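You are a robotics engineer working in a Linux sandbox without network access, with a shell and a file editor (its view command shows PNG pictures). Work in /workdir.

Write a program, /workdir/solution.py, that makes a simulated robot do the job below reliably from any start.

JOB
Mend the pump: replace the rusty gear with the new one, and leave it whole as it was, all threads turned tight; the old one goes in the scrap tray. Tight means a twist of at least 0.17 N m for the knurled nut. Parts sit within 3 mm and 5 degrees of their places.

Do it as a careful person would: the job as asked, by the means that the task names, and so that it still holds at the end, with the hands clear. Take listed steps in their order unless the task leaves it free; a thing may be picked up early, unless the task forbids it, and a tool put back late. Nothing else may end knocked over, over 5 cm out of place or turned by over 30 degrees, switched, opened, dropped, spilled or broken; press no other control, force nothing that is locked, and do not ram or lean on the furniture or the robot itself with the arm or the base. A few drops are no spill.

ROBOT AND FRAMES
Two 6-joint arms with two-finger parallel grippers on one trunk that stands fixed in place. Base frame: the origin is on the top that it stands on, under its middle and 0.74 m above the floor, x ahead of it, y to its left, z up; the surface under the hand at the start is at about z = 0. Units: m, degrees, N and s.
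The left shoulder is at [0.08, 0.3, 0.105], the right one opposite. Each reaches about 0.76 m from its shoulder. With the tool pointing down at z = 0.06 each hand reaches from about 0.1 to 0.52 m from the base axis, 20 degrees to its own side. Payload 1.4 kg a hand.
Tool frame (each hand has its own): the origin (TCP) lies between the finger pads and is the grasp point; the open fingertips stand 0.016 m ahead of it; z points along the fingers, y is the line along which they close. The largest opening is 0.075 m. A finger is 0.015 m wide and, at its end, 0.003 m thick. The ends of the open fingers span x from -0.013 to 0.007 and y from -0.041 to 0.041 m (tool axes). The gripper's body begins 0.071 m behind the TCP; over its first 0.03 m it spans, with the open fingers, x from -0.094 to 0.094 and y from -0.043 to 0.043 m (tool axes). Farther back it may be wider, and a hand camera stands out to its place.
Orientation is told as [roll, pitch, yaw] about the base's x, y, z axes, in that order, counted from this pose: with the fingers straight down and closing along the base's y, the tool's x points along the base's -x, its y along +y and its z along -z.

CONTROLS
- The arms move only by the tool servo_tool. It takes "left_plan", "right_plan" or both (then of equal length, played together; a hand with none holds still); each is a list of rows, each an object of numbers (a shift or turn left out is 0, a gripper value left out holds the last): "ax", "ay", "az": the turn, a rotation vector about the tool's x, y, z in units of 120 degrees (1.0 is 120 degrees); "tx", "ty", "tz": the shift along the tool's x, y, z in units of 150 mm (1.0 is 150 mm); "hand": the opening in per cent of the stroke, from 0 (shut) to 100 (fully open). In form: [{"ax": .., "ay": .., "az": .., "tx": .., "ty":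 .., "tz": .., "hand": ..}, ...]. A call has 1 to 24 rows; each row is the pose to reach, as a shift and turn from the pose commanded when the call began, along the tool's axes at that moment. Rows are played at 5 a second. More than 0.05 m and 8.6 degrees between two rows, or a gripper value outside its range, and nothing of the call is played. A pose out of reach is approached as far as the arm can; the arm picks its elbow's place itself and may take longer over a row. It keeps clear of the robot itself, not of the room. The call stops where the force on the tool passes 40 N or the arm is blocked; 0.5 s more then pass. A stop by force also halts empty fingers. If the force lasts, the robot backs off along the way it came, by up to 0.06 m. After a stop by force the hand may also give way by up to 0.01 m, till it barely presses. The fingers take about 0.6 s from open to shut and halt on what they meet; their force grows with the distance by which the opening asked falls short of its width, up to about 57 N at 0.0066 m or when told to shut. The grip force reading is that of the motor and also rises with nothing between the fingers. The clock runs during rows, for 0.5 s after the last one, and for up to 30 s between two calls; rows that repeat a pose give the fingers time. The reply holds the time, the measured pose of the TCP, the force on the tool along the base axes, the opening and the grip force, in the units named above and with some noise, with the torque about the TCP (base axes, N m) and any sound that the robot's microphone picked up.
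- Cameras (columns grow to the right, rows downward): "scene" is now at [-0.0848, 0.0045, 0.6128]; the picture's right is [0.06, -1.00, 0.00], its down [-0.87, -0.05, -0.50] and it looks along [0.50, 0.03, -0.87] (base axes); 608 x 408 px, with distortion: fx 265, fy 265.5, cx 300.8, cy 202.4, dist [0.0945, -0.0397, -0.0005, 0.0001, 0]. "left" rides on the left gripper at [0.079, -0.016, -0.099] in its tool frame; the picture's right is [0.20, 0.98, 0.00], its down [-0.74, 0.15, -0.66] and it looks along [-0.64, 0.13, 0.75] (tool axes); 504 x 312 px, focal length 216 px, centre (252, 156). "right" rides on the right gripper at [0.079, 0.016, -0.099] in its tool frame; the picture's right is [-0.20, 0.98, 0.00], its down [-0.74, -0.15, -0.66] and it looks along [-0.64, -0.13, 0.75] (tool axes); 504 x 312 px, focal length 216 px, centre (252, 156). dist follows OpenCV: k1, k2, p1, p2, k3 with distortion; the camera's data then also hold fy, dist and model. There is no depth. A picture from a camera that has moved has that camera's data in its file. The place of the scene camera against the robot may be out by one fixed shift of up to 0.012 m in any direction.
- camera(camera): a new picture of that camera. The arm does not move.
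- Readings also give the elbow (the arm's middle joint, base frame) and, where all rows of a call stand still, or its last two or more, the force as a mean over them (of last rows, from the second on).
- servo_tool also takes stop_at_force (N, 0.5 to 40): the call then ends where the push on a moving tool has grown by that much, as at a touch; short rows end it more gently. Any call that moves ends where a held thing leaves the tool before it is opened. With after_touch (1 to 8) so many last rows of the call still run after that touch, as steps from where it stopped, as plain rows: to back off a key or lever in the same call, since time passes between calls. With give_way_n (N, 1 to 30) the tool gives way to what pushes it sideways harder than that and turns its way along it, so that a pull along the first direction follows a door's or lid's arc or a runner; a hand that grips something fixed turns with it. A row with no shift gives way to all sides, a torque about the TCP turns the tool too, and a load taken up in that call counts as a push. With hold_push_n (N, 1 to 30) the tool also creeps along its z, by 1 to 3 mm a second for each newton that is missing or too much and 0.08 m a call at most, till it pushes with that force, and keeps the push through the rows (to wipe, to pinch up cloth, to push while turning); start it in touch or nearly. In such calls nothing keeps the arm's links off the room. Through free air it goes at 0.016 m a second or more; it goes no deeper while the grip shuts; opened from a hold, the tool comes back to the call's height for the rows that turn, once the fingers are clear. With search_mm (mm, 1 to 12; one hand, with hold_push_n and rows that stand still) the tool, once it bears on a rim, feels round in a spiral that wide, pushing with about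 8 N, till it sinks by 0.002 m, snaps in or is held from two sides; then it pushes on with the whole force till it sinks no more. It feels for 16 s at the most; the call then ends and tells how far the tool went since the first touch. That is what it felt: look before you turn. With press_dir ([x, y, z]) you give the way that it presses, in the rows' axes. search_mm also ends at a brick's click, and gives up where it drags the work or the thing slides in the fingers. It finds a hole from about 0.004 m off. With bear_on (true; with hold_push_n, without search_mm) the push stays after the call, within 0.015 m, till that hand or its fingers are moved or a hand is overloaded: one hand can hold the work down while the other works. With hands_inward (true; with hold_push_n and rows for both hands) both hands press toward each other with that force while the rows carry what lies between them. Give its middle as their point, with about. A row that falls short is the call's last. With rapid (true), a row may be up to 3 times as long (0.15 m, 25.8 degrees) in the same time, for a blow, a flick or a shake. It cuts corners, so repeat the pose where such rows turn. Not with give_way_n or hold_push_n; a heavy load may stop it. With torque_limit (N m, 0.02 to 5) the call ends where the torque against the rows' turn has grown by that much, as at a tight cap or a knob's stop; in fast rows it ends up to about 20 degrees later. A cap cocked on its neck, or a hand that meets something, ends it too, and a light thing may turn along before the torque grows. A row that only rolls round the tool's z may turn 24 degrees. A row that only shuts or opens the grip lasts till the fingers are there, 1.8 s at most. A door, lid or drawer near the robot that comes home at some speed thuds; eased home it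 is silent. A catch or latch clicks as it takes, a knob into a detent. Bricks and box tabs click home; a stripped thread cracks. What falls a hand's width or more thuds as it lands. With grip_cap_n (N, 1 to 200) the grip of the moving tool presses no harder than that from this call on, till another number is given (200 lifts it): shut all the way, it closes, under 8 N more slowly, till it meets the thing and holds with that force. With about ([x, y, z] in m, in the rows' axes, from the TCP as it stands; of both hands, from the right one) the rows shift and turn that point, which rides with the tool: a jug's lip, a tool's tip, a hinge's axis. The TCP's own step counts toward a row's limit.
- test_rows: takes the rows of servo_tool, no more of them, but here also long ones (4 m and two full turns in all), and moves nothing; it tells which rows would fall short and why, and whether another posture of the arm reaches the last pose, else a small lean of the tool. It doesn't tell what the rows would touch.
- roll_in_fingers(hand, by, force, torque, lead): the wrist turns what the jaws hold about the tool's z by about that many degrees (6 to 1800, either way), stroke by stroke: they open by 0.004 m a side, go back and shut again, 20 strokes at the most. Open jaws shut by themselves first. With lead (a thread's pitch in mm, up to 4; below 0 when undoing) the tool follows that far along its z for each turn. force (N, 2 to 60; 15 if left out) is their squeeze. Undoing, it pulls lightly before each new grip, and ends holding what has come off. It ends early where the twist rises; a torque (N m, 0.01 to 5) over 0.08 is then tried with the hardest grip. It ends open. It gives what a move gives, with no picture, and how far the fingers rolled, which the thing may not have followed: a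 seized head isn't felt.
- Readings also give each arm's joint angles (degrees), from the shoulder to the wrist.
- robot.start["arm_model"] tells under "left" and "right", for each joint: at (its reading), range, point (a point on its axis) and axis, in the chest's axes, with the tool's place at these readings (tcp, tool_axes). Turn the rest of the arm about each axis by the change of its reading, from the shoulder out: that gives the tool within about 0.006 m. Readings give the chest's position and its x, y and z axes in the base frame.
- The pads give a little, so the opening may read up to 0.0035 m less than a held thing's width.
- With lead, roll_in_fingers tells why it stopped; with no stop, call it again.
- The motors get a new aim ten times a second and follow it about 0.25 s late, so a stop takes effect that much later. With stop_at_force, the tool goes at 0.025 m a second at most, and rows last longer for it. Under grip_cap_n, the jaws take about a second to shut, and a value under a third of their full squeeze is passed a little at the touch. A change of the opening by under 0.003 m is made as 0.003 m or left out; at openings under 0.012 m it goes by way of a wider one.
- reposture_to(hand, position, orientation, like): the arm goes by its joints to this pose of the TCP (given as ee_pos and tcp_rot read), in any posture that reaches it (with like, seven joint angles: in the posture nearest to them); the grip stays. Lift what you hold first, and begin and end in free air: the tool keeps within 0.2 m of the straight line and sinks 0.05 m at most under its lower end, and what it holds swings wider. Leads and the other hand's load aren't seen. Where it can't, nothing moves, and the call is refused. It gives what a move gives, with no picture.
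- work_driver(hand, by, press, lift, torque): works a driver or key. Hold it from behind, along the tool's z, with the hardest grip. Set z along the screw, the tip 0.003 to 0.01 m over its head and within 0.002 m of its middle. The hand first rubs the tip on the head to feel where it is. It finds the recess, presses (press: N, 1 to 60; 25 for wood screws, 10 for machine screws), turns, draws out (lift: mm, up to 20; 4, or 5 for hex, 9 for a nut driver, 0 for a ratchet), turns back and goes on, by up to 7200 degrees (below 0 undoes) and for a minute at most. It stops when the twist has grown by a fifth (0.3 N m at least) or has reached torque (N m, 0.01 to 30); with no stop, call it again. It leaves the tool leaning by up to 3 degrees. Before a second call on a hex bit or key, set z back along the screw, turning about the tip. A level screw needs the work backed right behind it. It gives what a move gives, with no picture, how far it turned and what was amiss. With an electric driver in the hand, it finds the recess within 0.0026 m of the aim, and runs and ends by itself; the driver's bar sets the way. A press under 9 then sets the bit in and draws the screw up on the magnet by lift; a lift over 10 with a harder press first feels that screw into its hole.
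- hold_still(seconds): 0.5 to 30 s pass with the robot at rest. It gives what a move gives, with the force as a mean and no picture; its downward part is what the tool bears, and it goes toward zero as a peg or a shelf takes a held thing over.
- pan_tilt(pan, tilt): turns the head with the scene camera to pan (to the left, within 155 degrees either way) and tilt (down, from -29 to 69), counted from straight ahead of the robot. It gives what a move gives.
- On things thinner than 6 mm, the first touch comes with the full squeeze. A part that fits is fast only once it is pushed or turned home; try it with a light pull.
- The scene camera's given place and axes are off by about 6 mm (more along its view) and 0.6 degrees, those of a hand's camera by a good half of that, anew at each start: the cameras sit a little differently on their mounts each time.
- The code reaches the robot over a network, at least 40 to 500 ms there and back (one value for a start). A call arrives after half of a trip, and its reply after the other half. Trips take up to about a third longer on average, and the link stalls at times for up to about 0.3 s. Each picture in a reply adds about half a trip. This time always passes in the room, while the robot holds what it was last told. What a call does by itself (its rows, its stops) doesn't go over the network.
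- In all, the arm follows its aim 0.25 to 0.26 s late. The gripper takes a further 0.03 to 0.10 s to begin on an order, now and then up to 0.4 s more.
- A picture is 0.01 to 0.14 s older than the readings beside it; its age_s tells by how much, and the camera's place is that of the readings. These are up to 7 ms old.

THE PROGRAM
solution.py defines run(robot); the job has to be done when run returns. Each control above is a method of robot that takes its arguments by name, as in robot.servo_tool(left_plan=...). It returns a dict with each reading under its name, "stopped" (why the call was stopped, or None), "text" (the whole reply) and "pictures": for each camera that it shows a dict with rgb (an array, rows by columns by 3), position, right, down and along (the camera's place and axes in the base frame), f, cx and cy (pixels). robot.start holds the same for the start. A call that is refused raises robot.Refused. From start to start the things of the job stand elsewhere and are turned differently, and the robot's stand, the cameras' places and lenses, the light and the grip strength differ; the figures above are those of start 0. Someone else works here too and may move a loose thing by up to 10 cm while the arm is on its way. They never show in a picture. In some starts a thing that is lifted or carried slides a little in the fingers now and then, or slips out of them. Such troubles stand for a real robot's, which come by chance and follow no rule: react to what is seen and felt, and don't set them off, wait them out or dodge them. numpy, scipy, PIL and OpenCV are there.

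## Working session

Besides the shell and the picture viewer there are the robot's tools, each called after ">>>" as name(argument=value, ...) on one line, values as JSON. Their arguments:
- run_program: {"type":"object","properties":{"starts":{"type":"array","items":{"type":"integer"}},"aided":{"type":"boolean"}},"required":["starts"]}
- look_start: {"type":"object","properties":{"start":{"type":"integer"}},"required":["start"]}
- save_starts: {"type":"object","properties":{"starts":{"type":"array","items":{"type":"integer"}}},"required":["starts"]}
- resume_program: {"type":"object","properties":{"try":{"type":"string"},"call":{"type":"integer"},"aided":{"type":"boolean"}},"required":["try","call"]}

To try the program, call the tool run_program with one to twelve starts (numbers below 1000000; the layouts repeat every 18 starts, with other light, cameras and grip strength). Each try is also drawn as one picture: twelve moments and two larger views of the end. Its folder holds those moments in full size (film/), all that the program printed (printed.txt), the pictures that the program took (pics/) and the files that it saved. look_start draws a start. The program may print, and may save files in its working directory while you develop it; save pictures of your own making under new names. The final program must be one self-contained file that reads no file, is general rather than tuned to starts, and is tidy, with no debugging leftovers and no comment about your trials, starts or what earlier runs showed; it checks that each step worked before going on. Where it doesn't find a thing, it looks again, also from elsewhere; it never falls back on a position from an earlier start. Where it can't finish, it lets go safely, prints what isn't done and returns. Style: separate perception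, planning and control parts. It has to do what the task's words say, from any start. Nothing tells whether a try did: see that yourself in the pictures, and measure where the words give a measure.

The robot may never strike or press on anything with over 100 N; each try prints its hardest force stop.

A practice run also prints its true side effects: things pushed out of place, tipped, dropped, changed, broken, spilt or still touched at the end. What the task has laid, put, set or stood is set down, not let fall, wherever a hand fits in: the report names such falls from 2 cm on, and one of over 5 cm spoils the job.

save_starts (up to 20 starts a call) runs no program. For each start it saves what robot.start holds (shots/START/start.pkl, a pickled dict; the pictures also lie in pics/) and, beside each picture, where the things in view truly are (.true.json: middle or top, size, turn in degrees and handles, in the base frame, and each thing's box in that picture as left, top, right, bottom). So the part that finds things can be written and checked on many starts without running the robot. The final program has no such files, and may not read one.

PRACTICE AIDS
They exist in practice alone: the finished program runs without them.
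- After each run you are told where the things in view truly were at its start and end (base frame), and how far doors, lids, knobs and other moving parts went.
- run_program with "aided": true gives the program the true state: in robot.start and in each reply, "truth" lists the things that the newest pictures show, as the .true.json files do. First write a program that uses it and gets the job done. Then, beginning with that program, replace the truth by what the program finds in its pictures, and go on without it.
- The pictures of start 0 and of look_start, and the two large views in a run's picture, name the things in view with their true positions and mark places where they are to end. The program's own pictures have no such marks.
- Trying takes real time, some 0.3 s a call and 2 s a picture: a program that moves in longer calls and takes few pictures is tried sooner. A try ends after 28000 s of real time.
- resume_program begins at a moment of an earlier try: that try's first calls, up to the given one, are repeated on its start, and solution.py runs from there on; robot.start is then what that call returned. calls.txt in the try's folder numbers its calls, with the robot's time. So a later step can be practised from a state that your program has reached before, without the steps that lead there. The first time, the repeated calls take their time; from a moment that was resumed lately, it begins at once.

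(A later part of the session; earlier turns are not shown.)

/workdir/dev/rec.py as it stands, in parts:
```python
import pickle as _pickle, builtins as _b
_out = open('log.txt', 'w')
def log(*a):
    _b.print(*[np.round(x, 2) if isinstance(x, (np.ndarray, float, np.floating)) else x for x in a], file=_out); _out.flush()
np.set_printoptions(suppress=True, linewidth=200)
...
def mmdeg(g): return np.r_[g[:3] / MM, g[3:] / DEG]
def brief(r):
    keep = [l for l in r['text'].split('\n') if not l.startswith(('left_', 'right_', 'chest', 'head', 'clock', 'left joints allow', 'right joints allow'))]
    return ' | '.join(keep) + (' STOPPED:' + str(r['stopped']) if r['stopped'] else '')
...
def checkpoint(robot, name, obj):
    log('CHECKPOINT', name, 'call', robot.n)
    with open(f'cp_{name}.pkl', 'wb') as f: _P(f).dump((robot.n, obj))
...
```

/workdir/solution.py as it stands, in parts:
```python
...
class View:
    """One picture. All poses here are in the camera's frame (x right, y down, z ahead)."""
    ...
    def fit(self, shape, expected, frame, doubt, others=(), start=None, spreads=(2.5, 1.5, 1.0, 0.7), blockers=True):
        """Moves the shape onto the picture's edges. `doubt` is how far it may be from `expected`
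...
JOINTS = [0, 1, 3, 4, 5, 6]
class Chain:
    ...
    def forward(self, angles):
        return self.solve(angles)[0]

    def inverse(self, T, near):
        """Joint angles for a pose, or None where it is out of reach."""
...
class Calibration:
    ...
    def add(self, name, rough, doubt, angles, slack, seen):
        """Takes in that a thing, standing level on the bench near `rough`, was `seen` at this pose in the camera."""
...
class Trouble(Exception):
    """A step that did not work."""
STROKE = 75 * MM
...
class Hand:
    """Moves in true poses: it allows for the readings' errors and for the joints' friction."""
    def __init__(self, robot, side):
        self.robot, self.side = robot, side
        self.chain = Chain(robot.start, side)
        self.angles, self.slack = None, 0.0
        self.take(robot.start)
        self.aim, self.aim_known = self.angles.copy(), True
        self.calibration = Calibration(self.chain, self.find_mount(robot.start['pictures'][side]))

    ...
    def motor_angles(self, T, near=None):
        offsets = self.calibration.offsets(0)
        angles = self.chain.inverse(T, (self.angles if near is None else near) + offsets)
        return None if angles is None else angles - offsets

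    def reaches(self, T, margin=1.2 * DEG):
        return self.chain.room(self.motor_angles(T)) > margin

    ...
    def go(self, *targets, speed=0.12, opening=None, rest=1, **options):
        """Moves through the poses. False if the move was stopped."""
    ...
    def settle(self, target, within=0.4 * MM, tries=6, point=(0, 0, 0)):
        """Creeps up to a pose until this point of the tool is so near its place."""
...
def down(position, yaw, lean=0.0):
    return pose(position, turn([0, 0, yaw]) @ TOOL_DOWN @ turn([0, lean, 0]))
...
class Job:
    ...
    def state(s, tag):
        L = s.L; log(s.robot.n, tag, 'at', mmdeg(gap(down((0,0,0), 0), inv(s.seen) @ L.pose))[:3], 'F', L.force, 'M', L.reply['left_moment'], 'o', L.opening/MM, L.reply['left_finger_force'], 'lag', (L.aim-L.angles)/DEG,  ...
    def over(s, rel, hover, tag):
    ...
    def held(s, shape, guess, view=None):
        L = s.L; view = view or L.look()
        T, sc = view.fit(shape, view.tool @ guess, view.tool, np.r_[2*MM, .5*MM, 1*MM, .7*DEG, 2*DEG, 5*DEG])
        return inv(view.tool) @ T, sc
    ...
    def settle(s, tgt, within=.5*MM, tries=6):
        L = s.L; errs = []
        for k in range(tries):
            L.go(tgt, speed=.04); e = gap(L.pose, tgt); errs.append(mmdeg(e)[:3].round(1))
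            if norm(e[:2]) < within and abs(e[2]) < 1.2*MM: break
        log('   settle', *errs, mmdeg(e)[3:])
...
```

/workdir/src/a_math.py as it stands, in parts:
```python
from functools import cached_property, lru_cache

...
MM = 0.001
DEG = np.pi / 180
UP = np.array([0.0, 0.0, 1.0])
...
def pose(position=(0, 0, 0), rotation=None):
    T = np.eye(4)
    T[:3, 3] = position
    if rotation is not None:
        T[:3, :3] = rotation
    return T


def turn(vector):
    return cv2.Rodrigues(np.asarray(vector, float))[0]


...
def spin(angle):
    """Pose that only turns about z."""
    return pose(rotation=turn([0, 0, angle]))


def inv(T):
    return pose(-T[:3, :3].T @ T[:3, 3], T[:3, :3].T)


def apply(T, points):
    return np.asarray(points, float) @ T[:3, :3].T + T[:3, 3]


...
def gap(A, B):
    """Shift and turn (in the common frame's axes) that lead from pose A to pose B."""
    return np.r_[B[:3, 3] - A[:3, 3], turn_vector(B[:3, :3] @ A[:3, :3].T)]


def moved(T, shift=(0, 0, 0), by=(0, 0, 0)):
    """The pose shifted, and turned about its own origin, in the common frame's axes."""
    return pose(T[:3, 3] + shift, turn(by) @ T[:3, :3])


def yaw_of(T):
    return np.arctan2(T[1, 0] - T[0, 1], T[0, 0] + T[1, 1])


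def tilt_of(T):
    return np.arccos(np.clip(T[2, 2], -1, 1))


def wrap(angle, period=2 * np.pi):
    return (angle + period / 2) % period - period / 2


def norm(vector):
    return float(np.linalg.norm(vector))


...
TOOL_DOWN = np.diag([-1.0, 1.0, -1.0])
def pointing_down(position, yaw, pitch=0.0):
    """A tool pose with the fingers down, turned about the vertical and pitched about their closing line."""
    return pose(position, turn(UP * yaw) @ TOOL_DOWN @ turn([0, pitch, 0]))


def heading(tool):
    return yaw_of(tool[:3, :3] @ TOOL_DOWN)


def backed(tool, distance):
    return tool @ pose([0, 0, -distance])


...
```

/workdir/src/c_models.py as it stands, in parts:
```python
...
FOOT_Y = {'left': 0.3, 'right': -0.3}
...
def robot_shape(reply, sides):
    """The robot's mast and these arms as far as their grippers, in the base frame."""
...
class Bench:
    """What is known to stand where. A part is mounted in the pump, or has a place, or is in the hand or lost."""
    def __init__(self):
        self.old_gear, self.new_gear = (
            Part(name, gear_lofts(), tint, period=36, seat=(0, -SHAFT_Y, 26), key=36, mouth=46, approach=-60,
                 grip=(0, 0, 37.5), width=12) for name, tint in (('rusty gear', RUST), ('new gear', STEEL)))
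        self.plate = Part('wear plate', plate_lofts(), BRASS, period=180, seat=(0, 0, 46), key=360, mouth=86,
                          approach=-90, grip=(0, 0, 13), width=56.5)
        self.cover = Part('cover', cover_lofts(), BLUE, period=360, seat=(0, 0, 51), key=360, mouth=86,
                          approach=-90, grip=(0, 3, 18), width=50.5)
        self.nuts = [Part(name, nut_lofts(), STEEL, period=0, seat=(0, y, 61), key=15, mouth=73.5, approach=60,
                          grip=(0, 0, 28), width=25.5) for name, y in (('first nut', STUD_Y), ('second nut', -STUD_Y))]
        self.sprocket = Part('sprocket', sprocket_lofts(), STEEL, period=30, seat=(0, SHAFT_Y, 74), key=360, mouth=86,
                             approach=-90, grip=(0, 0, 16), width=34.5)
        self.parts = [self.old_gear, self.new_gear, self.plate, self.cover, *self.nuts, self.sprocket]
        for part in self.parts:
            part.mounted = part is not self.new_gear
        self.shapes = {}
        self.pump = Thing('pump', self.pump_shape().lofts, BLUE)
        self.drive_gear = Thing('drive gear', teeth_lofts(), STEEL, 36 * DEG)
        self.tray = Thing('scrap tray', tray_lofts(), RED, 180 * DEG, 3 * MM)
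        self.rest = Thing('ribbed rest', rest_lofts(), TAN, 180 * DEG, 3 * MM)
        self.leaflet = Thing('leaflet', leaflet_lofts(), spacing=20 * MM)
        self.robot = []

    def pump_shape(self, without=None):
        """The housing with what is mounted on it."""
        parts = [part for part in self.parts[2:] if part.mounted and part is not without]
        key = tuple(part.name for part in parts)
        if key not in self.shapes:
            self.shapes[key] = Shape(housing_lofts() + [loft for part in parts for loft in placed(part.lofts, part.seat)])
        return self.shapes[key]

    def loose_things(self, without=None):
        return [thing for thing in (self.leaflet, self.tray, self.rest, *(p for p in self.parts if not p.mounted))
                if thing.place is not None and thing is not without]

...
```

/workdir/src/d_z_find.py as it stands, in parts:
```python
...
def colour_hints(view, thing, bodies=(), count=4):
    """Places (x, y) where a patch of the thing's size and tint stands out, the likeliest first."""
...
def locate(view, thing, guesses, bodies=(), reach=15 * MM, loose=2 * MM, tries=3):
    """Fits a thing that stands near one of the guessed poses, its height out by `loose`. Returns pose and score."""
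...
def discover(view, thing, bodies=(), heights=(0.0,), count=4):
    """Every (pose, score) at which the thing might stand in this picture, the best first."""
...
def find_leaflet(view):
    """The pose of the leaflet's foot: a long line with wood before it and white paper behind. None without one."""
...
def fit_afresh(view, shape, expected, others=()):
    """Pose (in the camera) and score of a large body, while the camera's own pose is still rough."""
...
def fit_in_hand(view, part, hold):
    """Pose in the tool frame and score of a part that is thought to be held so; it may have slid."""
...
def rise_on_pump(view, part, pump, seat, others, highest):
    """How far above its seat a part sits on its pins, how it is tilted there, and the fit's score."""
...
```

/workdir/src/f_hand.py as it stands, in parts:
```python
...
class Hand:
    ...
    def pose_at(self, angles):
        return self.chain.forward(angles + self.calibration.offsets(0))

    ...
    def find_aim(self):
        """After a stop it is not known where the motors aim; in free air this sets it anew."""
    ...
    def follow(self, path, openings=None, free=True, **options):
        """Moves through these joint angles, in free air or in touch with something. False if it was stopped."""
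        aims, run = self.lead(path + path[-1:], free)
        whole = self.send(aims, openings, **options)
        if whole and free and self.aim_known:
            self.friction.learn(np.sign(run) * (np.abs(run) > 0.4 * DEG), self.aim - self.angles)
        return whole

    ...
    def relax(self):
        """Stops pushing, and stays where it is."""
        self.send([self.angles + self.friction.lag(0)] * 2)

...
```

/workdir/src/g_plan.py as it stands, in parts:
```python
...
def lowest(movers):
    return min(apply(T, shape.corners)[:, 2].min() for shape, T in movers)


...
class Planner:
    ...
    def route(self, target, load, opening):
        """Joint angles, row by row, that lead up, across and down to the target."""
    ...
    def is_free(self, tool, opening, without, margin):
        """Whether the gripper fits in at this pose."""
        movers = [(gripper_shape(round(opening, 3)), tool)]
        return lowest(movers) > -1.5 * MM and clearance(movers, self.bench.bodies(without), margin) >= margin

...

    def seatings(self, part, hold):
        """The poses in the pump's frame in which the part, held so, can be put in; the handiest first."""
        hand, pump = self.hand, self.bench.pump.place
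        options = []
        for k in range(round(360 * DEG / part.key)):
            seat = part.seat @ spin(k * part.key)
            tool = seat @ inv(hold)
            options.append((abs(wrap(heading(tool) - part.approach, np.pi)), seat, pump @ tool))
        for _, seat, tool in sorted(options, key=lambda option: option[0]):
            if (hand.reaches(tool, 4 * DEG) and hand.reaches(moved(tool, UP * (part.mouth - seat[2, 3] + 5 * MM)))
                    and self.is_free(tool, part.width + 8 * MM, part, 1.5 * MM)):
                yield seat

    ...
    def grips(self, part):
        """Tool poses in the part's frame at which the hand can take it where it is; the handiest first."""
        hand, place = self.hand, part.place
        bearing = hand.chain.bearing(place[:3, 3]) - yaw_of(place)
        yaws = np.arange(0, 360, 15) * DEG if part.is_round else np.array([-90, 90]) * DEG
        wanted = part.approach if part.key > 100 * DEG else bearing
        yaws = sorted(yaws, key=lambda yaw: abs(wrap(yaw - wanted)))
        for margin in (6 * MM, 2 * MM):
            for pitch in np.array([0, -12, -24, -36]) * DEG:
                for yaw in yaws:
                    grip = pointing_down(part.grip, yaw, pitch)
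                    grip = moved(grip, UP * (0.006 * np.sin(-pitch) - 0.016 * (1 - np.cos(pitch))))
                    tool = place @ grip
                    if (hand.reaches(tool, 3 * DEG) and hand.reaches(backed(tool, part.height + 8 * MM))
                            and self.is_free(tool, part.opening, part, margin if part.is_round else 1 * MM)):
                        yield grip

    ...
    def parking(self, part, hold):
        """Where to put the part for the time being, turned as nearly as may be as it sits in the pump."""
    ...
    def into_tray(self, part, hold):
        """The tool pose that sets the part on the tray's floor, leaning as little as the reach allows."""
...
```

```bash
cd /workdir && python3 - <<'E'
p='/workdir/src/c_models.py'; s=open(p).read()
s=s.replace("period=180, seat=(0, 0, 46), key=360","period=180, seat=(0, 0, 46), key=180")
open(p,'w').write(s)
p='/workdir/src/g_plan.py'; s=open(p).read()
s=s.replace("    def seatings(self, part, hold):","""    def mounted_grip(self, part):
        \"\"\"The tool pose in the pump's frame that takes a mounted part.\"\"\"
        pump = self.bench.pump.place
        for turned in (0, 180, 30, -30, 150, -150, 60, -60) if part.is_round else (0, 180):
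            grip = pointing_down(apply(part.seat, part.grip), part.approach + turned * DEG)
            if (self.hand.reaches(pump @ grip, 4 * DEG) and self.is_free(pump @ grip, part.opening, part, 1.5 * MM)
                    and self.hand.reaches(backed(pump @ grip, part.mouth - part.seat[2, 3] + 4 * MM))):
                return grip
        raise Trouble(f'the {part.name} is out of reach')

    def seatings(self, part, hold, approach=None):""")
s=s.replace("abs(wrap(heading(tool) - part.approach, np.pi))","abs(wrap(heading(tool) - (part.approach if approach is None else approach)))")
s=s.replace("""                    grip = moved(grip, UP * (0.006 * np.sin(-pitch) - 0.016 * (1 - np.cos(pitch))))
""","""                    grip = moved(grip, UP * (0.006 * np.sin(-pitch) - 0.016 * (1 - np.cos(pitch))))
                    if place[2, 3] < 8 * MM:
                        grip = moved(grip, UP * max(0, 16.3 * MM - part.grip[2]))
""")
s=s.replace("return lowest(movers) > -1.5 * MM and","return lowest(movers) > -6 * MM and")
open(p,'w').write(s)
E
cat > src/h_skills.py <<'E'


# ======================================================================================
# Control: the skills of the job
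# ======================================================================================

class Slipped(Trouble):
    """The held part has left the fingers."""


GOOD_FIT = 0.33         # the least score at which a shape counts as seen
HOVER = 21 * MM         # from a grip back to where the fingertips are clear of the part
PITCH = 1.25 * MM       # of the studs' thread
TIGHT = 0.4             # N m; the job asks for 0.17, and the reading is off by up to 0.1


class Mechanic:
    def __init__(self, robot):
        self.robot, self.bench = robot, Bench()
        self.hand = self.planner = self.idle = None
        self.pump_mean = None           # the pump's pose over all sightings; bench.pump.place is that of the latest
        self.held = None                # the part in the hand
        self.hold = self.grasp = None   # its pose in the tool frame: as last seen, and as it was taken

    # ---- getting to know the bench

    def head_views(self, first=None):
        """Pictures of the head's camera, from one direction after the other."""
        if first is not None:
            yield View(first)
        for pan, tilt in ((0, 58), (28, 55), (-28, 55)):
            self.robot.pan_tilt(pan=pan, tilt=tilt)
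            yield View(self.robot.camera(camera='scene')['pictures']['scene'])

    def survey(self):
        """Finds the pump and what stands round it, and picks the hand to work with."""
        bench = self.bench
        bench.robot = [(robot_shape(self.robot.start, ('left', 'right')), np.eye(4))]
        for view in self.head_views(self.robot.start['pictures']['scene']):
            if bench.leaflet.place is None:
                bench.leaflet.place = find_leaflet(view)
            for thing in (bench.pump, bench.tray, bench.rest):
                found = discover(view, thing, bench.bodies(), count=3) if thing.place is None else []
                if found and found[0][1] > GOOD_FIT:
                    thing.place = level(found[0][0], 0.0)
                    log('survey', thing.name, found[0][1], thing.place[:2, 3] / MM, yaw_of(thing.place) / DEG)  #dev
            if all(thing.place is not None for thing in (bench.pump, bench.tray, bench.rest)):
                break
        if bench.pump.place is None:
            raise Trouble('the pump is not to be seen')
        self.gear_hints = list(colour_hints(view, bench.new_gear, bench.bodies(), 5))
        sides = ('left', 'right') if bench.pump.place[1, 3] > 0 else ('right', 'left')
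        self.hand, self.idle = (Hand(self.robot, side) for side in sides)
        self.planner = Planner(self.hand, bench)
        y = FOOT_Y[self.idle.side]
        self.idle.go(pointing_down([0.25, 1.45 * y, 0.125], np.sign(y) * 35 * DEG), 0.15, ease=True)
        bench.robot = [(robot_shape(self.idle.reply, sides[1:]), np.eye(4))]

    def calibrate(self):
        """Looks at the pump from several sides to learn where the hand and its camera truly are."""
        hand, pump = self.hand, self.bench.pump
        rough, sightings = pump.place, 0
        bearing = hand.chain.bearing(rough[:3, 3])
        for back, height, turned in ((0.02, 0.14, 20), (0.02, 0.13, -60), (0, 0.122, 85), (0.09, 0.11, 0), (0, 0.122, -15),
                                     (0.04, 0.13, 50), (0.04, 0.13, -40)):
            tool = pointing_down(pump.place[:3, 3] + UP * height, bearing + turned * DEG) @ pose([back, 0, 0])
            self.travel(tool, STROKE)
            view, shape = hand.look(), self.bench.pump_shape()
            T, score = fit_afresh(view, shape, pump.place)
            if not sightings:
                other, better = fit_afresh(view, shape, pump.place @ spin(np.pi))
                if better > score:
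                    T, score, rough = other, better, rough @ spin(np.pi)
            log('calibrate', score, mmdeg(gap(pump.place, view.place @ T)))  #dev
            if score > 0.45:
                pump.place = hand.calibration.add('pump', rough, (0.01, 0.01, 2 * DEG), hand.angles, hand.slack, T)
                sightings += 1
                log('   cal', hand.calibration.values[:7] / DEG, pump.place[:2, 3] / MM, yaw_of(pump.place) / DEG)  #dev
            if sightings == 5:
                break
        if sightings < 3:
            raise Trouble("the hand's camera does not make out the pump")
        self.pump_mean = pump.place

    # ---- looking

    def look(self):
        """A picture of the hand's camera; it also tells how the held part sits in the fingers."""
        view = self.hand.look()
        if self.held:
            hold, score = fit_in_hand(view, self.held, self.grasp)
            if score > GOOD_FIT:
                self.hold = hold
                if np.abs(gap(self.grasp, hold) / np.r_[[2 * MM] * 3, [3 * DEG] * 3]).max() > 1:
                    self.grasp = hold
            view.blockers.append((self.held.shape, view.tool @ self.hold))
            check_held(self, view)  #dev
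        return view

    def sight_pump(self):
        view, shape = self.look(), self.bench.pump_shape()
        T, score = view.fit(shape, inv(view.place) @ self.pump_mean, view.tool, np.r_[[1.5 * MM] * 3, [0.4 * DEG] * 3])
        if score < 0.42:
            T, score = max((T, score), fit_afresh(view, shape, self.pump_mean), key=lambda fit: fit[1])
        log('   pump', score, mmdeg(gap(self.pump_mean, view.place @ T)))  #dev
        if score < GOOD_FIT:
            raise Trouble('the pump is not where it was')
        self.bench.pump.place = view.place @ T
        return view

    def rise(self, part, highest=16 * MM):
        """How far above its seat a part sits in the pump and its tilt; None if it is not there."""
        view, bench = self.sight_pump(), self.bench
        rise, tilt, score = rise_on_pump(view, part, bench.pump.place, part.seat,
                                         [(bench.pump_shape(part), bench.pump.place)], highest)
        log('   rise', part.name, rise / MM, tilt / DEG, score, truth_of(self, part))  #dev
        return (rise, tilt) if score > GOOD_FIT else None

    def spot(self, thing, view=None):
        """Looks for a loose thing in one picture, first where it was. True if it is there."""
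        view, bodies = view or self.look(), self.bench.bodies(thing)
        place, score = None, 0.0
        if thing.place is not None:
            turns = (0,) if not thing.period else (-0.33, 0, 0.33) if thing.period < 90 * DEG else (0,)
            guesses = [thing.place @ spin(share * thing.period) for share in turns]
            place, score = locate(view, thing, guesses, bodies, 18 * MM)
        if score < GOOD_FIT + 0.07:
            bodies = [body for body in bodies if body[0] is not self.bench.rest.shape]
            place, score = max([(place, score)] + discover(view, thing, bodies), key=lambda fit: fit[1])
        log('   spot', thing.name, score, None if place is None else np.r_[place[:3, 3] / MM, yaw_of(place) / DEG],  #dev
            None if place is None or thing.place is None else mmdeg(gap(thing.place, place)), truth_of(self, thing))  #dev
        if score > GOOD_FIT:
            thing.place = level(place)
        return score > GOOD_FIT

    def seek(self, thing, hints=()):
        """Finds a loose thing: where it was, where it may be, and then all over the bench."""
        for point in self.search_points(thing, hints):
            viewpoint = self.planner.viewpoint(np.r_[point, 0])
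            if viewpoint is not None:
                self.travel(viewpoint, None if self.held else STROKE)
                if self.spot(thing):
                    return
        thing.place = None
        raise Trouble(f'the {thing.name} is not to be found')

    def search_points(self, thing, hints):
        last = [] if thing.place is None else [thing.place[:2, 3]]
        yield from [*last, *hints]
        robot = (robot_shape(self.hand.reply, ('left', 'right')), np.eye(4))
        view = next(self.head_views())
        yield from colour_hints(view, thing, self.bench.bodies(thing) + [robot], 3)
        centre = (last or hints or [self.bench.pump.place[:2, 3]])[0]
        points = GRID[25:-30:40, 25:-20:45].reshape(-1, 2)
        yield from points[np.argsort(np.linalg.norm(points - centre, axis=1))]

    # ---- moving, taking and setting down

    def check_hold(self):
        if self.held and self.hand.opening < 0.55 * self.held.width:
            log('SLIPPED', self.held.name, self.hand.opening, brief(self.hand.reply))  #dev
            raise Slipped(f'the {self.held.name} slipped from the fingers')

    def move(self, target, speed=0.05, free=True, ease=False):
        whole = self.hand.go(target, speed, free, ease)
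        self.check_hold()
        return whole

    def travel(self, target, opening=None):
        """Goes over everything to a pose in free air."""
        hand, load = self.hand, [(self.held.shape, self.hold)] if self.held else []
        path = self.planner.route(target, load, hand.opening if opening is None else opening)
        whole = hand.follow(path, None if opening is None else {min(2, len(path) - 1): opening}, rapid=not load)
        self.check_hold()
        if not whole:
            self.move(moved(hand.pose, UP * 0.02), ease=True)
            hand.find_aim()
            raise Trouble('the hand was stopped on its way')
        hand.find_aim()
        log('travelled', len(path), 'rows', mmdeg(gap(hand.pose, target)))  #dev

    def close_on(self, part, place):
        """Shuts the fingers on a part that stands at this pose."""
        hand = self.hand
        hand.grip(0)
        log('closed on', part.name, hand.opening / MM, hand.reply[hand.side + '_finger_force'])  #dev
        if not -5.5 * MM < hand.opening - part.width < 2 * MM:
            hand.grip(part.opening)
            self.move(backed(hand.pose, HOVER), ease=True)
            raise Trouble(f'the fingers missed the {part.name}')
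        hold = inv(hand.pose) @ place
        hold[1, 3] -= apply(hold, part.grip)[1]
        self.held, self.hold, self.grasp = part, hold, hold

    def let_go(self, back=HOVER):
        """Opens the fingers and draws them back. Returns where the part was left."""
        hand, part = self.hand, self.held
        hand.relax()
        place = hand.pose @ self.hold
        self.held = None
        hand.grip(part.opening)
        self.move(backed(hand.pose, back), ease=True)
        return place

    def pick_up(self, part, for_pump):
        """Takes a loose part from where it stands; for the pump, in a grip that it can be put in with."""
        hand, planner = self.hand, self.planner
        for _ in range(4):
            grips = planner.grips(part)
            first = next(grips, None)
            if first is None:
                raise Trouble(f'the hand cannot get at the {part.name}')
            suited = (grip for grip in itertools.chain([first], grips) if self.suits_pump(part, inv(grip)))
            grip = next(suited, first) if for_pump else first
            tool = part.place @ grip
            self.travel(backed(tool, HOVER + 0.025), part.opening)
            if not self.spot(part):
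                self.seek(part)
            elif norm((part.place @ pose(part.grip) - tool @ inv(grip) @ pose(part.grip))[:3, 3]) < 15 * MM and (
                    part.is_round or norm(gap(tool, part.place @ grip)[3:]) < 10 * DEG):
                break
        else:
            raise Trouble(f'the {part.name} does not stay put')

        def target():
            return pose(apply(part.place, grip[:3, 3]), tool[:3, :3]) if part.is_round else part.place @ grip

        self.move(backed(target(), HOVER - 3 * MM))
        if not self.spot(part) or norm((target() - tool)[:3, 3]) > 20 * MM:
            raise Trouble(f'the {part.name} has moved')
        hand.settle(backed(target(), HOVER - 6 * MM), 1.2 * MM, 2)
        self.move(target(), 0.03, free=False)
        log('at grip', mmdeg(gap(hand.pose, target())))  #dev
        self.close_on(part, part.place)
        part.place = None
        self.move(moved(hand.pose, UP * 0.012), 0.03, ease=True)

    def suits_pump(self, part, hold):
        return tilt_of(TOOL_DOWN @ hold[:3, :3]) < 5 * DEG and next(self.planner.seatings(part, hold), None) is not None

    def fetch(self, part):
        """Ends with the part in the hand, held so that it can be put into the pump."""
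        for _ in range(4):
            if self.held is not part:
                if part.place is None:
                    self.seek(part)
                self.pick_up(part, for_pump=True)
            self.look()
            if self.suits_pump(part, self.hold):
                return
            self.park(part)
        raise Trouble(f'no grip of the {part.name} suits the pump')

    def lower(self, tool, beyond=14 * MM):
        """Goes down to a pose, and so far beyond it, until something bears the load. Returns the height over the pose."""
        hand = self.hand
        height = (hand.pose - tool)[2, 3]
        while height > -beyond:
            height = max(height - 14 * MM, -3.5 * MM) if height > 0 else height - 4 * MM
            self.move(moved(tool, UP * height), 0.025, free=False)
            if (hand.pose - tool)[2, 3] > height + 3 * MM:
                break
        log('lowered', mmdeg(gap(tool, hand.pose)), hand.force, height / MM)  #dev
        return (hand.pose - tool)[2, 3]

    def park(self, part):
        """Sets the held part down on the rest or on the bench."""
        bench = self.bench
        for _ in range(4):
            place = self.planner.parking(part, self.hold)
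            self.travel(moved(place @ inv(self.hold), UP * 0.03))
            view = self.look()
            if place[2, 3] > 0:
                before = bench.rest.place
                if not self.spot(bench.rest, view):
                    bench.rest.place = None
                    continue
                if norm((bench.rest.place - before)[:3, 3]) > 25 * MM:
                    continue
                place = self.planner.parking(part, self.hold)
            if self.lower(place @ inv(self.hold)) < 8 * MM:
                part.place = level(self.let_go(HOVER + 5 * MM))
                self.spot(part)
                return
            self.move(moved(self.hand.pose, UP * 0.025), ease=True)
            view = self.look()
            for other in bench.loose_things(part)[1:]:
                self.spot(other, view)
        raise Trouble(f'the {part.name} cannot be set down')

    def scrap(self, part):
        """Sets the held part down in the tray."""
        tray = self.bench.tray
        self.seek(tray)
        for _ in range(3):
            before, tool = tray.place, self.planner.into_tray(part, self.hold)
            self.travel(moved(tool, UP * 0.045))
            if not self.spot(tray):
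                self.seek(tray)
            elif norm((tray.place - before)[:3, 3]) < 12 * MM:
                break
        self.lower(moved(tool, (tray.place - before)[:3, 3]), 20 * MM)
        part.place = self.let_go(HOVER + 15 * MM)

    # ---- at the pump

    def reach_into_pump(self, grip, opening):
        """Brings the open fingers to a pose that is given in the pump's frame."""
        pump = self.bench.pump
        self.travel(backed(pump.place @ grip, HOVER + 6 * MM), opening)
        self.sight_pump()
        self.move(backed(pump.place @ grip, HOVER - 4 * MM), ease=True)
        self.move(pump.place @ grip, 0.03)
        self.hand.settle(pump.place @ grip, 1.0 * MM, 2)

    def height_in_pump(self):
        return (inv(self.bench.pump.place) @ self.hand.pose @ self.hold)[2, 3]

    def draw_out(self, part, pull):
        """Draws the held part straight up out of the pump; the motors aim up to `pull` beyond where it sticks."""
        hand, up = self.hand, self.bench.pump.place[:3, 2]
        start, first = hand.pose, self.height_in_pump()
        lift = 0.0
        while self.height_in_pump() < part.mouth + 2 * MM:
            lift += 12 * MM if lift < 20 * MM or self.height_in_pump() - first > lift - 6 * MM else 7 * MM
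            if lift - (self.height_in_pump() - first) > pull:
                self.move(start, free=False)
                self.let_go()
                raise Trouble(f'the {part.name} does not come out')
            self.move(moved(start, up * lift), 0.025, free=False, ease=True)
            log('drawn', lift / MM, (self.height_in_pump() - first) / MM, hand.force, brief(hand.reply))  #dev
        part.mounted, part.place = False, None

    def take_out(self, part):
        grip = self.planner.mounted_grip(part)
        self.reach_into_pump(grip, part.opening)
        self.close_on(part, self.bench.pump.place @ part.seat)
        self.draw_out(part, 65 * MM if part is self.bench.sprocket else 25 * MM)

    def put_in(self, part, seat, depth):
        """Threads the held part onto its pins, down to `depth` over its seat."""
        hand, pump = self.hand, self.bench.pump

        def tool(height, aside=(0, 0, 0)):
            return pump.place @ moved(seat, (*aside[:2], height - seat[2, 3]), UP * aside[2]) @ inv(self.hold)

        height, bottom = part.mouth, seat[2, 3] + depth
        self.travel(tool(height + 16 * MM))
        self.sight_pump()
        for aside in np.array([(0, 0, 0)] * 3 + [(1, 0, 0.5), (-1, 0, -0.5), (0, 1, -0.5), (0, -1, 0.5), (0, 0, 0),
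                                                 (0, 2, 0), (0, -2, 0), (2, 0, 0), (-2, 0, 0)]) * (MM, MM, DEG):
            self.move(tool(height + 5 * MM, aside), 0.03, ease=True)
            self.sight_pump()
            hand.settle(tool(height + 3 * MM, aside), point=self.hold[:3, 3])
            goal = height + 3 * MM
            while self.height_in_pump() < goal + 3 * MM and goal > bottom - 3 * MM:
                goal = max(goal - 9 * MM, bottom - 4 * MM)
                self.move(tool(goal, aside), 0.015, free=False)
                log('   down', goal / MM, mmdeg(gap(seat, inv(pump.place) @ hand.pose @ self.hold)), hand.force, brief(hand.reply))  #dev
            height = self.height_in_pump()
            if height < bottom + 2.2 * MM:
                return
            self.sight_pump()
            log('blocked', mmdeg(gap(seat, inv(pump.place) @ hand.pose @ self.hold)))  #dev
        self.draw_out(part, 25 * MM)
        raise Trouble(f'the {part.name} does not go in')

    def confirm_seated(self, part):
        found = self.rise(part)
        if found is None or found[0] > 1.6 * MM or found[1] > 3 * DEG:
            raise Trouble(f'the {part.name} is not on its seat')

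    def install(self, part):
        self.fetch(part)
        seat = next(self.planner.seatings(part, self.hold))
        self.put_in(part, seat, 0)
        part.seat, part.mounted = seat, True
        self.let_go()
        self.confirm_seated(part)

    def click_on(self, part):
        hand = self.hand
        self.fetch(part)
        seat = next(self.planner.seatings(part, self.hold))
        self.put_in(part, seat, 3 * MM)
        part.mounted = True
        home = self.bench.pump.place @ seat @ inv(self.hold)
        for push in np.arange(8, 60, 7) * MM:
            self.move(moved(home, -UP * push), 0.02, free=False)
            log('   push', push / MM, mmdeg(gap(home, hand.pose)), hand.force, brief(hand.reply))  #dev
            if 'click' in hand.reply['text'] or hand.reply['stopped']:
                break
        self.move(home, free=False)
        self.move(moved(home, UP * 6 * MM), 0.02, free=False)
        log('   pull', mmdeg(gap(home, hand.pose)), hand.force, brief(hand.reply))  #dev
        self.let_go()
        self.confirm_seated(part)

    # ---- the nuts

    def arc(self, centre, first, last, low, high):
        """Joint angles along a turn of the tool about a stud, from one heading and height to another."""
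        count = int(abs(last - first) / (22.6 * DEG)) + 1
        return [self.hand.motor_angles(centre @ pointing_down(UP * z, yaw))
                for yaw, z in zip(np.linspace(first, last, count + 1)[1:], np.linspace(low, high, count + 1)[1:])]

    def stud(self, nut):
        """The pose of the tool's place on a stud when its nut is down."""
        return self.bench.pump.place @ pose(apply(nut.seat, nut.grip))

    def regrip_and_turn(self, nut, rise, first, last, then=(), force=200):
        """One stroke: opens, swings back to the heading `first`, shuts and turns to `last`. Returns the nut's new rise."""
        hand, centre = self.hand, self.stud(nut)
        now = first + wrap(heading(inv(centre) @ hand.pose) - (first + last) / 2) + (last - first) / 2
        after = rise + PITCH * (last - first) / (360 * DEG)
        back = [hand.motor_angles(centre @ pointing_down(UP * rise, now))] * 2 + self.arc(centre, now, first, rise, rise)
        path = back + back[-1:] * 2 + self.arc(centre, first, last, rise, after)
        path += [hand.motor_angles(centre @ pointing_down(UP * (after + z), last)) for z in then]
        openings = {1: nut.width + 9 * MM, len(back) + 1: 0}
        if not hand.follow(path, openings, free=False, rapid=True, grip_cap_n=force):
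            raise Trouble(f'the hand was stopped at the {nut.name}')
        log('   stroke', first / DEG, last / DEG, after / MM, 'at', (inv(centre) @ hand.pose)[:3, 3] / MM, 'o', hand.opening / MM,  #dev
            'F', hand.force, 'M', hand.moment, 'lag', (hand.aim - hand.angles)[5] / DEG, hand.reply['clock'], brief(hand.reply))  #dev
        return after

    def unscrew(self, nut):
        """Ends with the nut off its stud, in the hand."""
        hand, pump = self.hand, self.bench.pump
        first, _ = self.planner.stroke(self.stud(nut), 0, 6 * MM)
        self.reach_into_pump(pointing_down(apply(nut.seat, nut.grip), first), nut.width + 9 * MM)
        rise = 0.0
        for stroke in range(40):
            first, last = self.planner.stroke(self.stud(nut), rise, rise + 1.5 * MM)
            rise = self.regrip_and_turn(nut, rise, first, last, (0, 4 * MM, 7 * MM, 7 * MM))
            if (inv(self.stud(nut)) @ hand.pose)[2, 3] > rise + 4.5 * MM:
                self.held = nut
                self.hold = self.grasp = inv(pointing_down(nut.grip, last))
                self.draw_out(nut, 20 * MM)
                return
        raise Trouble(f'the {nut.name} does not come off')

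    def screw_on(self, nut):
        hand = self.hand
        self.fetch(nut)
        first, last = self.planner.stroke(self.stud(nut), 5 * MM, 9 * MM)
        seat = next(self.planner.seatings(nut, self.hold, last))
        self.put_in(nut, seat, 8.5 * MM)
        rise = self.height_in_pump() - nut.seat[2, 3]
        nut.mounted, self.held = True, None
        hand.follow(self.arc(self.stud(nut), last, first, rise - 3 * MM, rise - 4 * MM), free=False, rapid=True)
        log('   started', rise / MM, (inv(self.stud(nut)) @ hand.pose)[:3, 3] / MM, hand.moment, brief(hand.reply))  #dev
        for stroke in range(18):
            first, last = self.planner.stroke(self.stud(nut), max(rise, 0), max(rise, 0) + 1 * MM)
            rise = self.regrip_and_turn(nut, max(rise, 0), last, first, (0,), force=20)
            if abs(hand.moment[2]) > TIGHT:
                break
        hand.relax()
        hand.grip(nut.opening)
        self.move(backed(hand.pose, HOVER), ease=True)
        self.confirm_seated(nut)
E
cat > src/i_job.py <<'E'


# ======================================================================================
# The job
# ======================================================================================

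class Job:
    def __init__(self, robot):
        self.mechanic = Mechanic(robot)
        self.bench = self.mechanic.bench

    def steps(self):
        mechanic, bench = self.mechanic, self.bench
        return [('survey the bench', mechanic.survey),
                ('find the pump with the hand', mechanic.calibrate),
                ('find the new gear', lambda: mechanic.seek(bench.new_gear, mechanic.gear_hints)),
                *[(f'take off the {part.name}', partial(self.take_off, part))
                  for part in (bench.sprocket, *bench.nuts, bench.cover, bench.plate)],
                ('scrap the rusty gear', self.scrap_old_gear),
                *[(f'put in the {part.name}', partial(mechanic.install, part))
                  for part in (bench.new_gear, bench.plate, bench.cover)],
                *[(f'screw on the {nut.name}', partial(mechanic.screw_on, nut)) for nut in bench.nuts],
                ('click on the sprocket', partial(mechanic.click_on, bench.sprocket)),
                ('move clear', self.move_clear)]

    def take_off(self, part):
        mechanic = self.mechanic
        (mechanic.unscrew if part in self.bench.nuts else mechanic.take_out)(part)
        mechanic.park(part)

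    def scrap_old_gear(self):
        self.mechanic.take_out(self.bench.old_gear)
        self.mechanic.scrap(self.bench.old_gear)

    def move_clear(self):
        hand = self.mechanic.hand
        self.mechanic.travel(hand.pose_at(hand.chain.zero), STROKE)
E
python3 - <<'E'
p='/workdir/src/a_math.py'; s=open(p).read()
s=s.replace('from functools import cached_property, lru_cache','import itertools\nfrom functools import cached_property, lru_cache, partial')
s=s.replace('''def wrap(''','''def level(T, height=None):
    """The pose without its tilt, and at this height if one is given."""
    return pose([*T[:2, 3], T[2, 3] if height is None else height]) @ spin(yaw_of(T))


def wrap(''')
open(p,'w').write(s)
E
cat > dev/hooks.py <<'E'
def _last_truth(robot):
    for e in reversed(robot.log):
        if e[0] == 'camera': return e[2].get('truth') or []
    return []
_NAMES = {'rusty gear': 'rusty gear', 'new gear': 'new gear', 'wear plate': 'wear plate', 'cover': 'cover', 'first nut': 'nut', 'second nut': 'nut', 'sprocket': 'sprocket', 'scrap tray': 'scrap tray', 'ribbed rest': 'rest'}
def truth_of(M, thing):
    return 'T:' + ' '.join(f"({t['centre'][0]*1e3:.0f},{t['centre'][1]*1e3:.0f},{t['foot_top_z'][0]*1e3:.0f} y{t['yaw']:.0f} t{t['tilt']})" for t in _last_truth(M.robot) if _NAMES.get(thing.name, '?') in t['name'] and 'centre' in t)
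def check_held(M, view):
    T = inv(M.bench.pump.place) @ M.hand.pose @ M.hold
    log('   held at', T[:3, 3] / MM, tilt_of(T) / DEG, 'hold', M.hold[:3, 3] / MM, truth_of(M, M.held))
def play(robot, job, first=0, last=99):
    global _robot; _robot = robot
    for k, (name, step) in enumerate(job.steps()):
        if first <= k <= last:
            log('=====', k, name, 'clock', job.mechanic.hand.reply['clock'] if job.mechanic.hand else 0)
            step()
            checkpoint(robot, str(k + 1), job)
E
python3 - <<'E'
p='/workdir/dev/rec.py'; s=open(p).read()
s=s.replace("    _b.print(*[np.round","    _b.print(_robot.n if _robot else '', *[np.round").replace("_out = open(","_robot = None\n_out = open(")
open(p,'w').write(s)
E
cat > dev/build.sh <<'E'
#!/bin/bash
cd /workdir; cat src/*.py dev/rec.py dev/hooks.py "$@" > solution.py; python3 -c "import ast;ast.parse(open('solution.py').read())"
E
cat > dev/m.py <<'E'
def main(robot):
    play(robot, Job(robot), 0, 3)
E
dev/build.sh dev/m.py; cat > dev/fake.py <<'E'
"""Offline smoke test: an ideal arm, no pictures."""
import os; os.chdir('/tmp')
exec(open('/workdir/solution.py').read())
import pickle,time
class Fake:
    class Refused(Exception): pass
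    def __init__(s,n):
        s.start=pickle.load(open(f'/workdir/shots/{n}/start.pkl','rb')); s.r=dict(s.start); s.C={k:Chain(s.start,k) for k in ('left','right')}
        s.q={k:np.array(s.start[k+'_joint angles'])[JOINTS]*DEG for k in s.C}; s.log=[]; s.n=0
    def servo_tool(s,**kw):
        side='left' if 'left_plan' in kw else 'right'; C=s.C[side]; T0=C.forward(s.q[side]); r=dict(s.r)
        for w in kw[side+'_plan']:
            T=T0@pose(np.array([w['tx'],w['ty'],w['tz']])*.15,turn(np.array([w['ax'],w['ay'],w['az']])*120*DEG)); s.q[side]=C.inverse(T,s.q[side])
            if 'hand' in w: r[side+'_opening']=w['hand']*.00075
        a=np.zeros(7); a[JOINTS]=s.q[side]/DEG; r[side+'_joint angles']=a; r[side+'_ee_pos']=T[:3,3]; r[side+'_tcp_rot']=Rotation.from_matrix(T[:3,:3]@TOOL_DOWN).as_euler('xyz',degrees=True)
        r['stopped']=None; r['text']=''; s.r=r; return r
if __name__=='__main__':
  import json,sys
  for n in eval(sys.argv[1]):
    R=Fake(n); M=Mechanic(R); t=time.time(); M.survey(); B=M.bench; P=M.planner; H=M.hand
    d={t['name']:t for t in json.load(open(f'/workdir/shots/{n}/pics/000_scene.true.json'))['things'] if 'centre' in t}
    B.new_gear.place=pose(d['new gear']['centre'][:2]+[0]); B.pump.place=pose(d['pump cover']['centre'][:2]+[0]); out=[n]
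    def tr(T,o=None):
        t=time.time(); load=[(M.held.shape,M.hold)] if M.held else []
        p=P.route(T,load,o or H.opening); H.follow(p,{0:o} if o else None); return f'{len(p)}r/{max(H.pose_at(q)[2,3] for q in p)*1e3:.0f}/{time.time()-t:.1f}s'
    out.append(tr(P.viewpoint(B.new_gear.place[:3,3])))
    for part in (B.sprocket,*B.nuts,B.cover,B.plate,B.old_gear):
        if part in B.nuts:
            w=[P.stroke(M.stud(part),z,z+.0015) for z in (0,.004,.008)]; out.append(np.round(np.array(w)/DEG).tolist()); g=pointing_down(apply(part.seat,part.grip),w[-1][1])
        else: g=P.mounted_grip(part); out.append(round(heading(g)/DEG))
        out.append(tr(backed(B.pump.place@g,.027),part.opening)); M.held=part; M.hold=inv(g)@part.seat; part.mounted=False
        H.go(backed(B.pump.place@g,part.mouth-part.seat[2,3]+.004),ease=True)
        if part is B.old_gear:
            out.append(tr(P.viewpoint(B.tray.place[:3,3]))); T=P.into_tray(part,M.hold); out+=['tray lean',round(tilt_of(T[:3,:3]@TOOL_DOWN)/DEG),tr(moved(T,UP*.045))]
        else:
            pl=P.parking(part,M.hold); out+=[(pl[:2,3]*1e3).round().tolist(),round(yaw_of(pl)/DEG),tr(moved(pl@inv(M.hold),UP*.03))]; part.place=pl
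        M.held=None; H.go(backed(H.pose,.02),ease=True)
    for part in (B.new_gear,B.plate,B.cover,*B.nuts,B.sprocket):
        gs=list(itertools.islice(P.grips(part),12)); ok=[g for g in gs if M.suits_pump(part,inv(g))]
        out+=[part.name,len(gs),len(ok),round(heading(part.place@gs[0])/DEG),round(tilt_of(gs[0][:3,:3]@TOOL_DOWN)/DEG)]
        if ok: out.append(round(heading(next(P.seatings(part,inv(ok[0])))@ok[0])/DEG))
        part.place=None; part.mounted=True
    print(*out)
E
python3 dev/fake.py "range(18)"
```

```text
0 15r/113/0.0s -90 9r/120/0.0s [224.0, 150.0] 0 16r/121/0.1s [[-110.0, 70.0], [-110.0, 70.0], [-110.0, 70.0]] 16r/116/0.2s [236.0, 90.0] 0 16r/127/0.1s [[-126.0, 54.0], [-126.0, 54.0], [-126.0, 54.0]] 6r/116/0.1s [176.0, 102.0] 0 16r/126/0.1s -90 20r/117/0.3s [323.0, 381.0] 0 18r/120/0.1s -90 9r/88/0.0s [403.0, 381.0] 0 18r/110/0.1s -30 17r/118/0.1s 21r/138/0.2s tray lean 12 18r/99/0.1s new gear 12 12 -45 0 -45 wear plate 12 4 -90 0 -90 cover 12 4 -90 0 -90 first nut 12 12 -45 0 60 second nut 12 12 -60 0 60 sprocket 12 7 -90 0 -90
1 5r/113/0.0s -90 8r/119/0.0s [224.0, 150.0] 0 16r/121/0.1s [[-110.0, 70.0], [-110.0, 70.0], [-110.0, 70.0]] 17r/116/0.3s [236.0, 90.0] 0 17r/127/0.1s [[-126.0, 54.0], [-126.0, 54.0], [-126.0, 54.0]] 6r/116/0.1s [176.0, 102.0] 0 16r/126/0.1s -90 20r/117/0.3s [343.0, 391.0] -1 19r/119/0.1s -90 9r/87/0.0s [422.0, 390.0] -1 19r/110/0.1s -30 17r/118/0.1s 19r/136/0.1s tray lean 0 13r/109/0.1s new gear 12 12 -15 0 -51 wear plate 12 4 -91 0 -90 cover 12 4 -91 0 -90 first nut 12 12 -45 0 60 second nut 12 12 -60 0 60 sprocket 12 7 -90 0 -90
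2 11r/113/0.0s -90 7r/120/0.0s [224.0, 150.0] 0 16r/121/0.1s [[-110.0, 70.0], [-110.0, 70.0], [-110.0, 70.0]] 16r/116/0.2s [236.0, 90.0] 0 16r/127/0.1s [[-126.0, 54.0], [-126.0, 54.0], [-126.0, 54.0]] 6r/116/0.1s [176.0, 102.0] 0 16r/126/0.1s -90 20r/117/0.3s [335.0, 399.0] 0 19r/120/0.1s -90 9r/87/0.0s [415.0, 399.0] 0 19r/110/0.1s -30 17r/118/0.1s 21r/139/0.2s tray lean 12 18r/101/0.1s new gear 12 12 -45 0 -45 wear plate 12 4 -90 0 -90 cover 12 4 -90 0 -90 first nut 12 12 -45 0 60 second nut 12 12 -60 0 60 sprocket 12 7 -90 0 -90
3 14r/118/0.2s -90 7r/117/0.0s [224.0, 150.0] 0 16r/121/0.1s [[-110.0, 70.0], [-110.0, 70.0], [-110.0, 70.0]] 17r/116/0.3s [236.0, 90.0] 0 16r/127/0.1s [[-126.0, 54.0], [-126.0, 54.0], [-126.0, 54.0]] 6r/116/0.1s [176.0, 102.0] 0 16r/126/0.1s -90 20r/117/0.3s [340.0, 383.0] 0 18r/119/0.1s -90 9r/87/0.0s [420.0, 383.0] 0 19r/110/0.1s -30 17r/118/0.1s 21r/139/0.2s tray lean 12 18r/100/0.1s new gear 12 12 -60 0 -24 wear plate 12 4 -90 0 -90 cover 12 4 -90 0 -90 first nut 12 12 -45 0 60 second nut 12 12 -60 0 60 sprocket 12 7 -90 0 -90
4 7r/110/0.0s -90 7r/123/0.0s [176.0, 126.0] 0 17r/119/0.1s [[-114.0, 66.0], [-114.0, 66.0], [-114.0, 66.0]] 17r/116/0.2s [188.0, 66.0] -45 19r/126/0.1s [[-131.0, 49.0], [-131.0, 49.0], [-131.0, 49.0]] 6r/116/0.1s [152.0, 30.0] 0 16r/119/0.1s -90 22r/118/0.4s [284.0, 389.0] -1 18r/120/0.1s -90 9r/88/0.0s [364.0, 388.0] -1 19r/110/0.1s -30 17r/118/0.1s 19r/138/0.1s tray lean 0 13r/110/0.1s new gear 12 12 -30 0 -66 wear plate 12 4 -91 0 -90 cover 12 2 -91 0 -90 first nut 12 12 -60 0 60 second nut 12 12 -75 0 60 sprocket 12 5 -90 0 -90
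5 8r/129/0.0s -90 8r/121/0.0s [224.0, 150.0] 0 15r/121/0.1s [[-110.0, 70.0], [-110.0, 70.0], [-110.0, 70.0]] 17r/116/0.2s [236.0, 90.0] 0 17r/127/0.1s [[-126.0, 54.0], [-126.0, 54.0], [-126.0, 54.0]] 7r/116/0.1s [176.0, 102.0] 0 16r/126/0.1s -90 20r/117/0.3s [346.0, 378.0] 0 18r/119/0.1s -90 9r/87/0.0s [426.0, 378.0] 0 19r/110/0.1s -30 15r/118/0.1s 21r/139/0.2s tray lean 12 18r/99/0.1s new gear 12 12 -15 0 -51 wear plate 12 4 -90 0 -90 cover 12 4 -90 0 -90 first nut 12 12 -45 0 60 second nut 12 12 -60 0 60 sprocket 12 7 -90 0 -90
6 12r/113/0.0s -90 7r/122/0.0s [176.0, 126.0] 0 16r/119/0.1s [[-114.0, 66.0], [-114.0, 66.0], [-114.0, 66.0]] 17r/116/0.2s [188.0, 66.0] -45 19r/126/0.1s [[-131.0, 49.0], [-131.0, 49.0], [-131.0, 49.0]] 6r/116/0.1s [152.0, 30.0] 0 16r/119/0.1s -90 22r/118/0.4s [295.0, 388.0] 0 18r/120/0.1s -90 14r/104/0.2s [375.0, 388.0] 0 19r/110/0.1s -30 17r/118/0.1s 23r/147/0.2s tray lean 8 18r/101/0.1s new gear 12 12 -60 0 -24 wear plate 12 4 -90 0 -90 cover 12 2 -90 0 -90 first nut 12 12 -60 0 60 second nut 12 12 -75 0 60 sprocket 12 5 -90 0 -90
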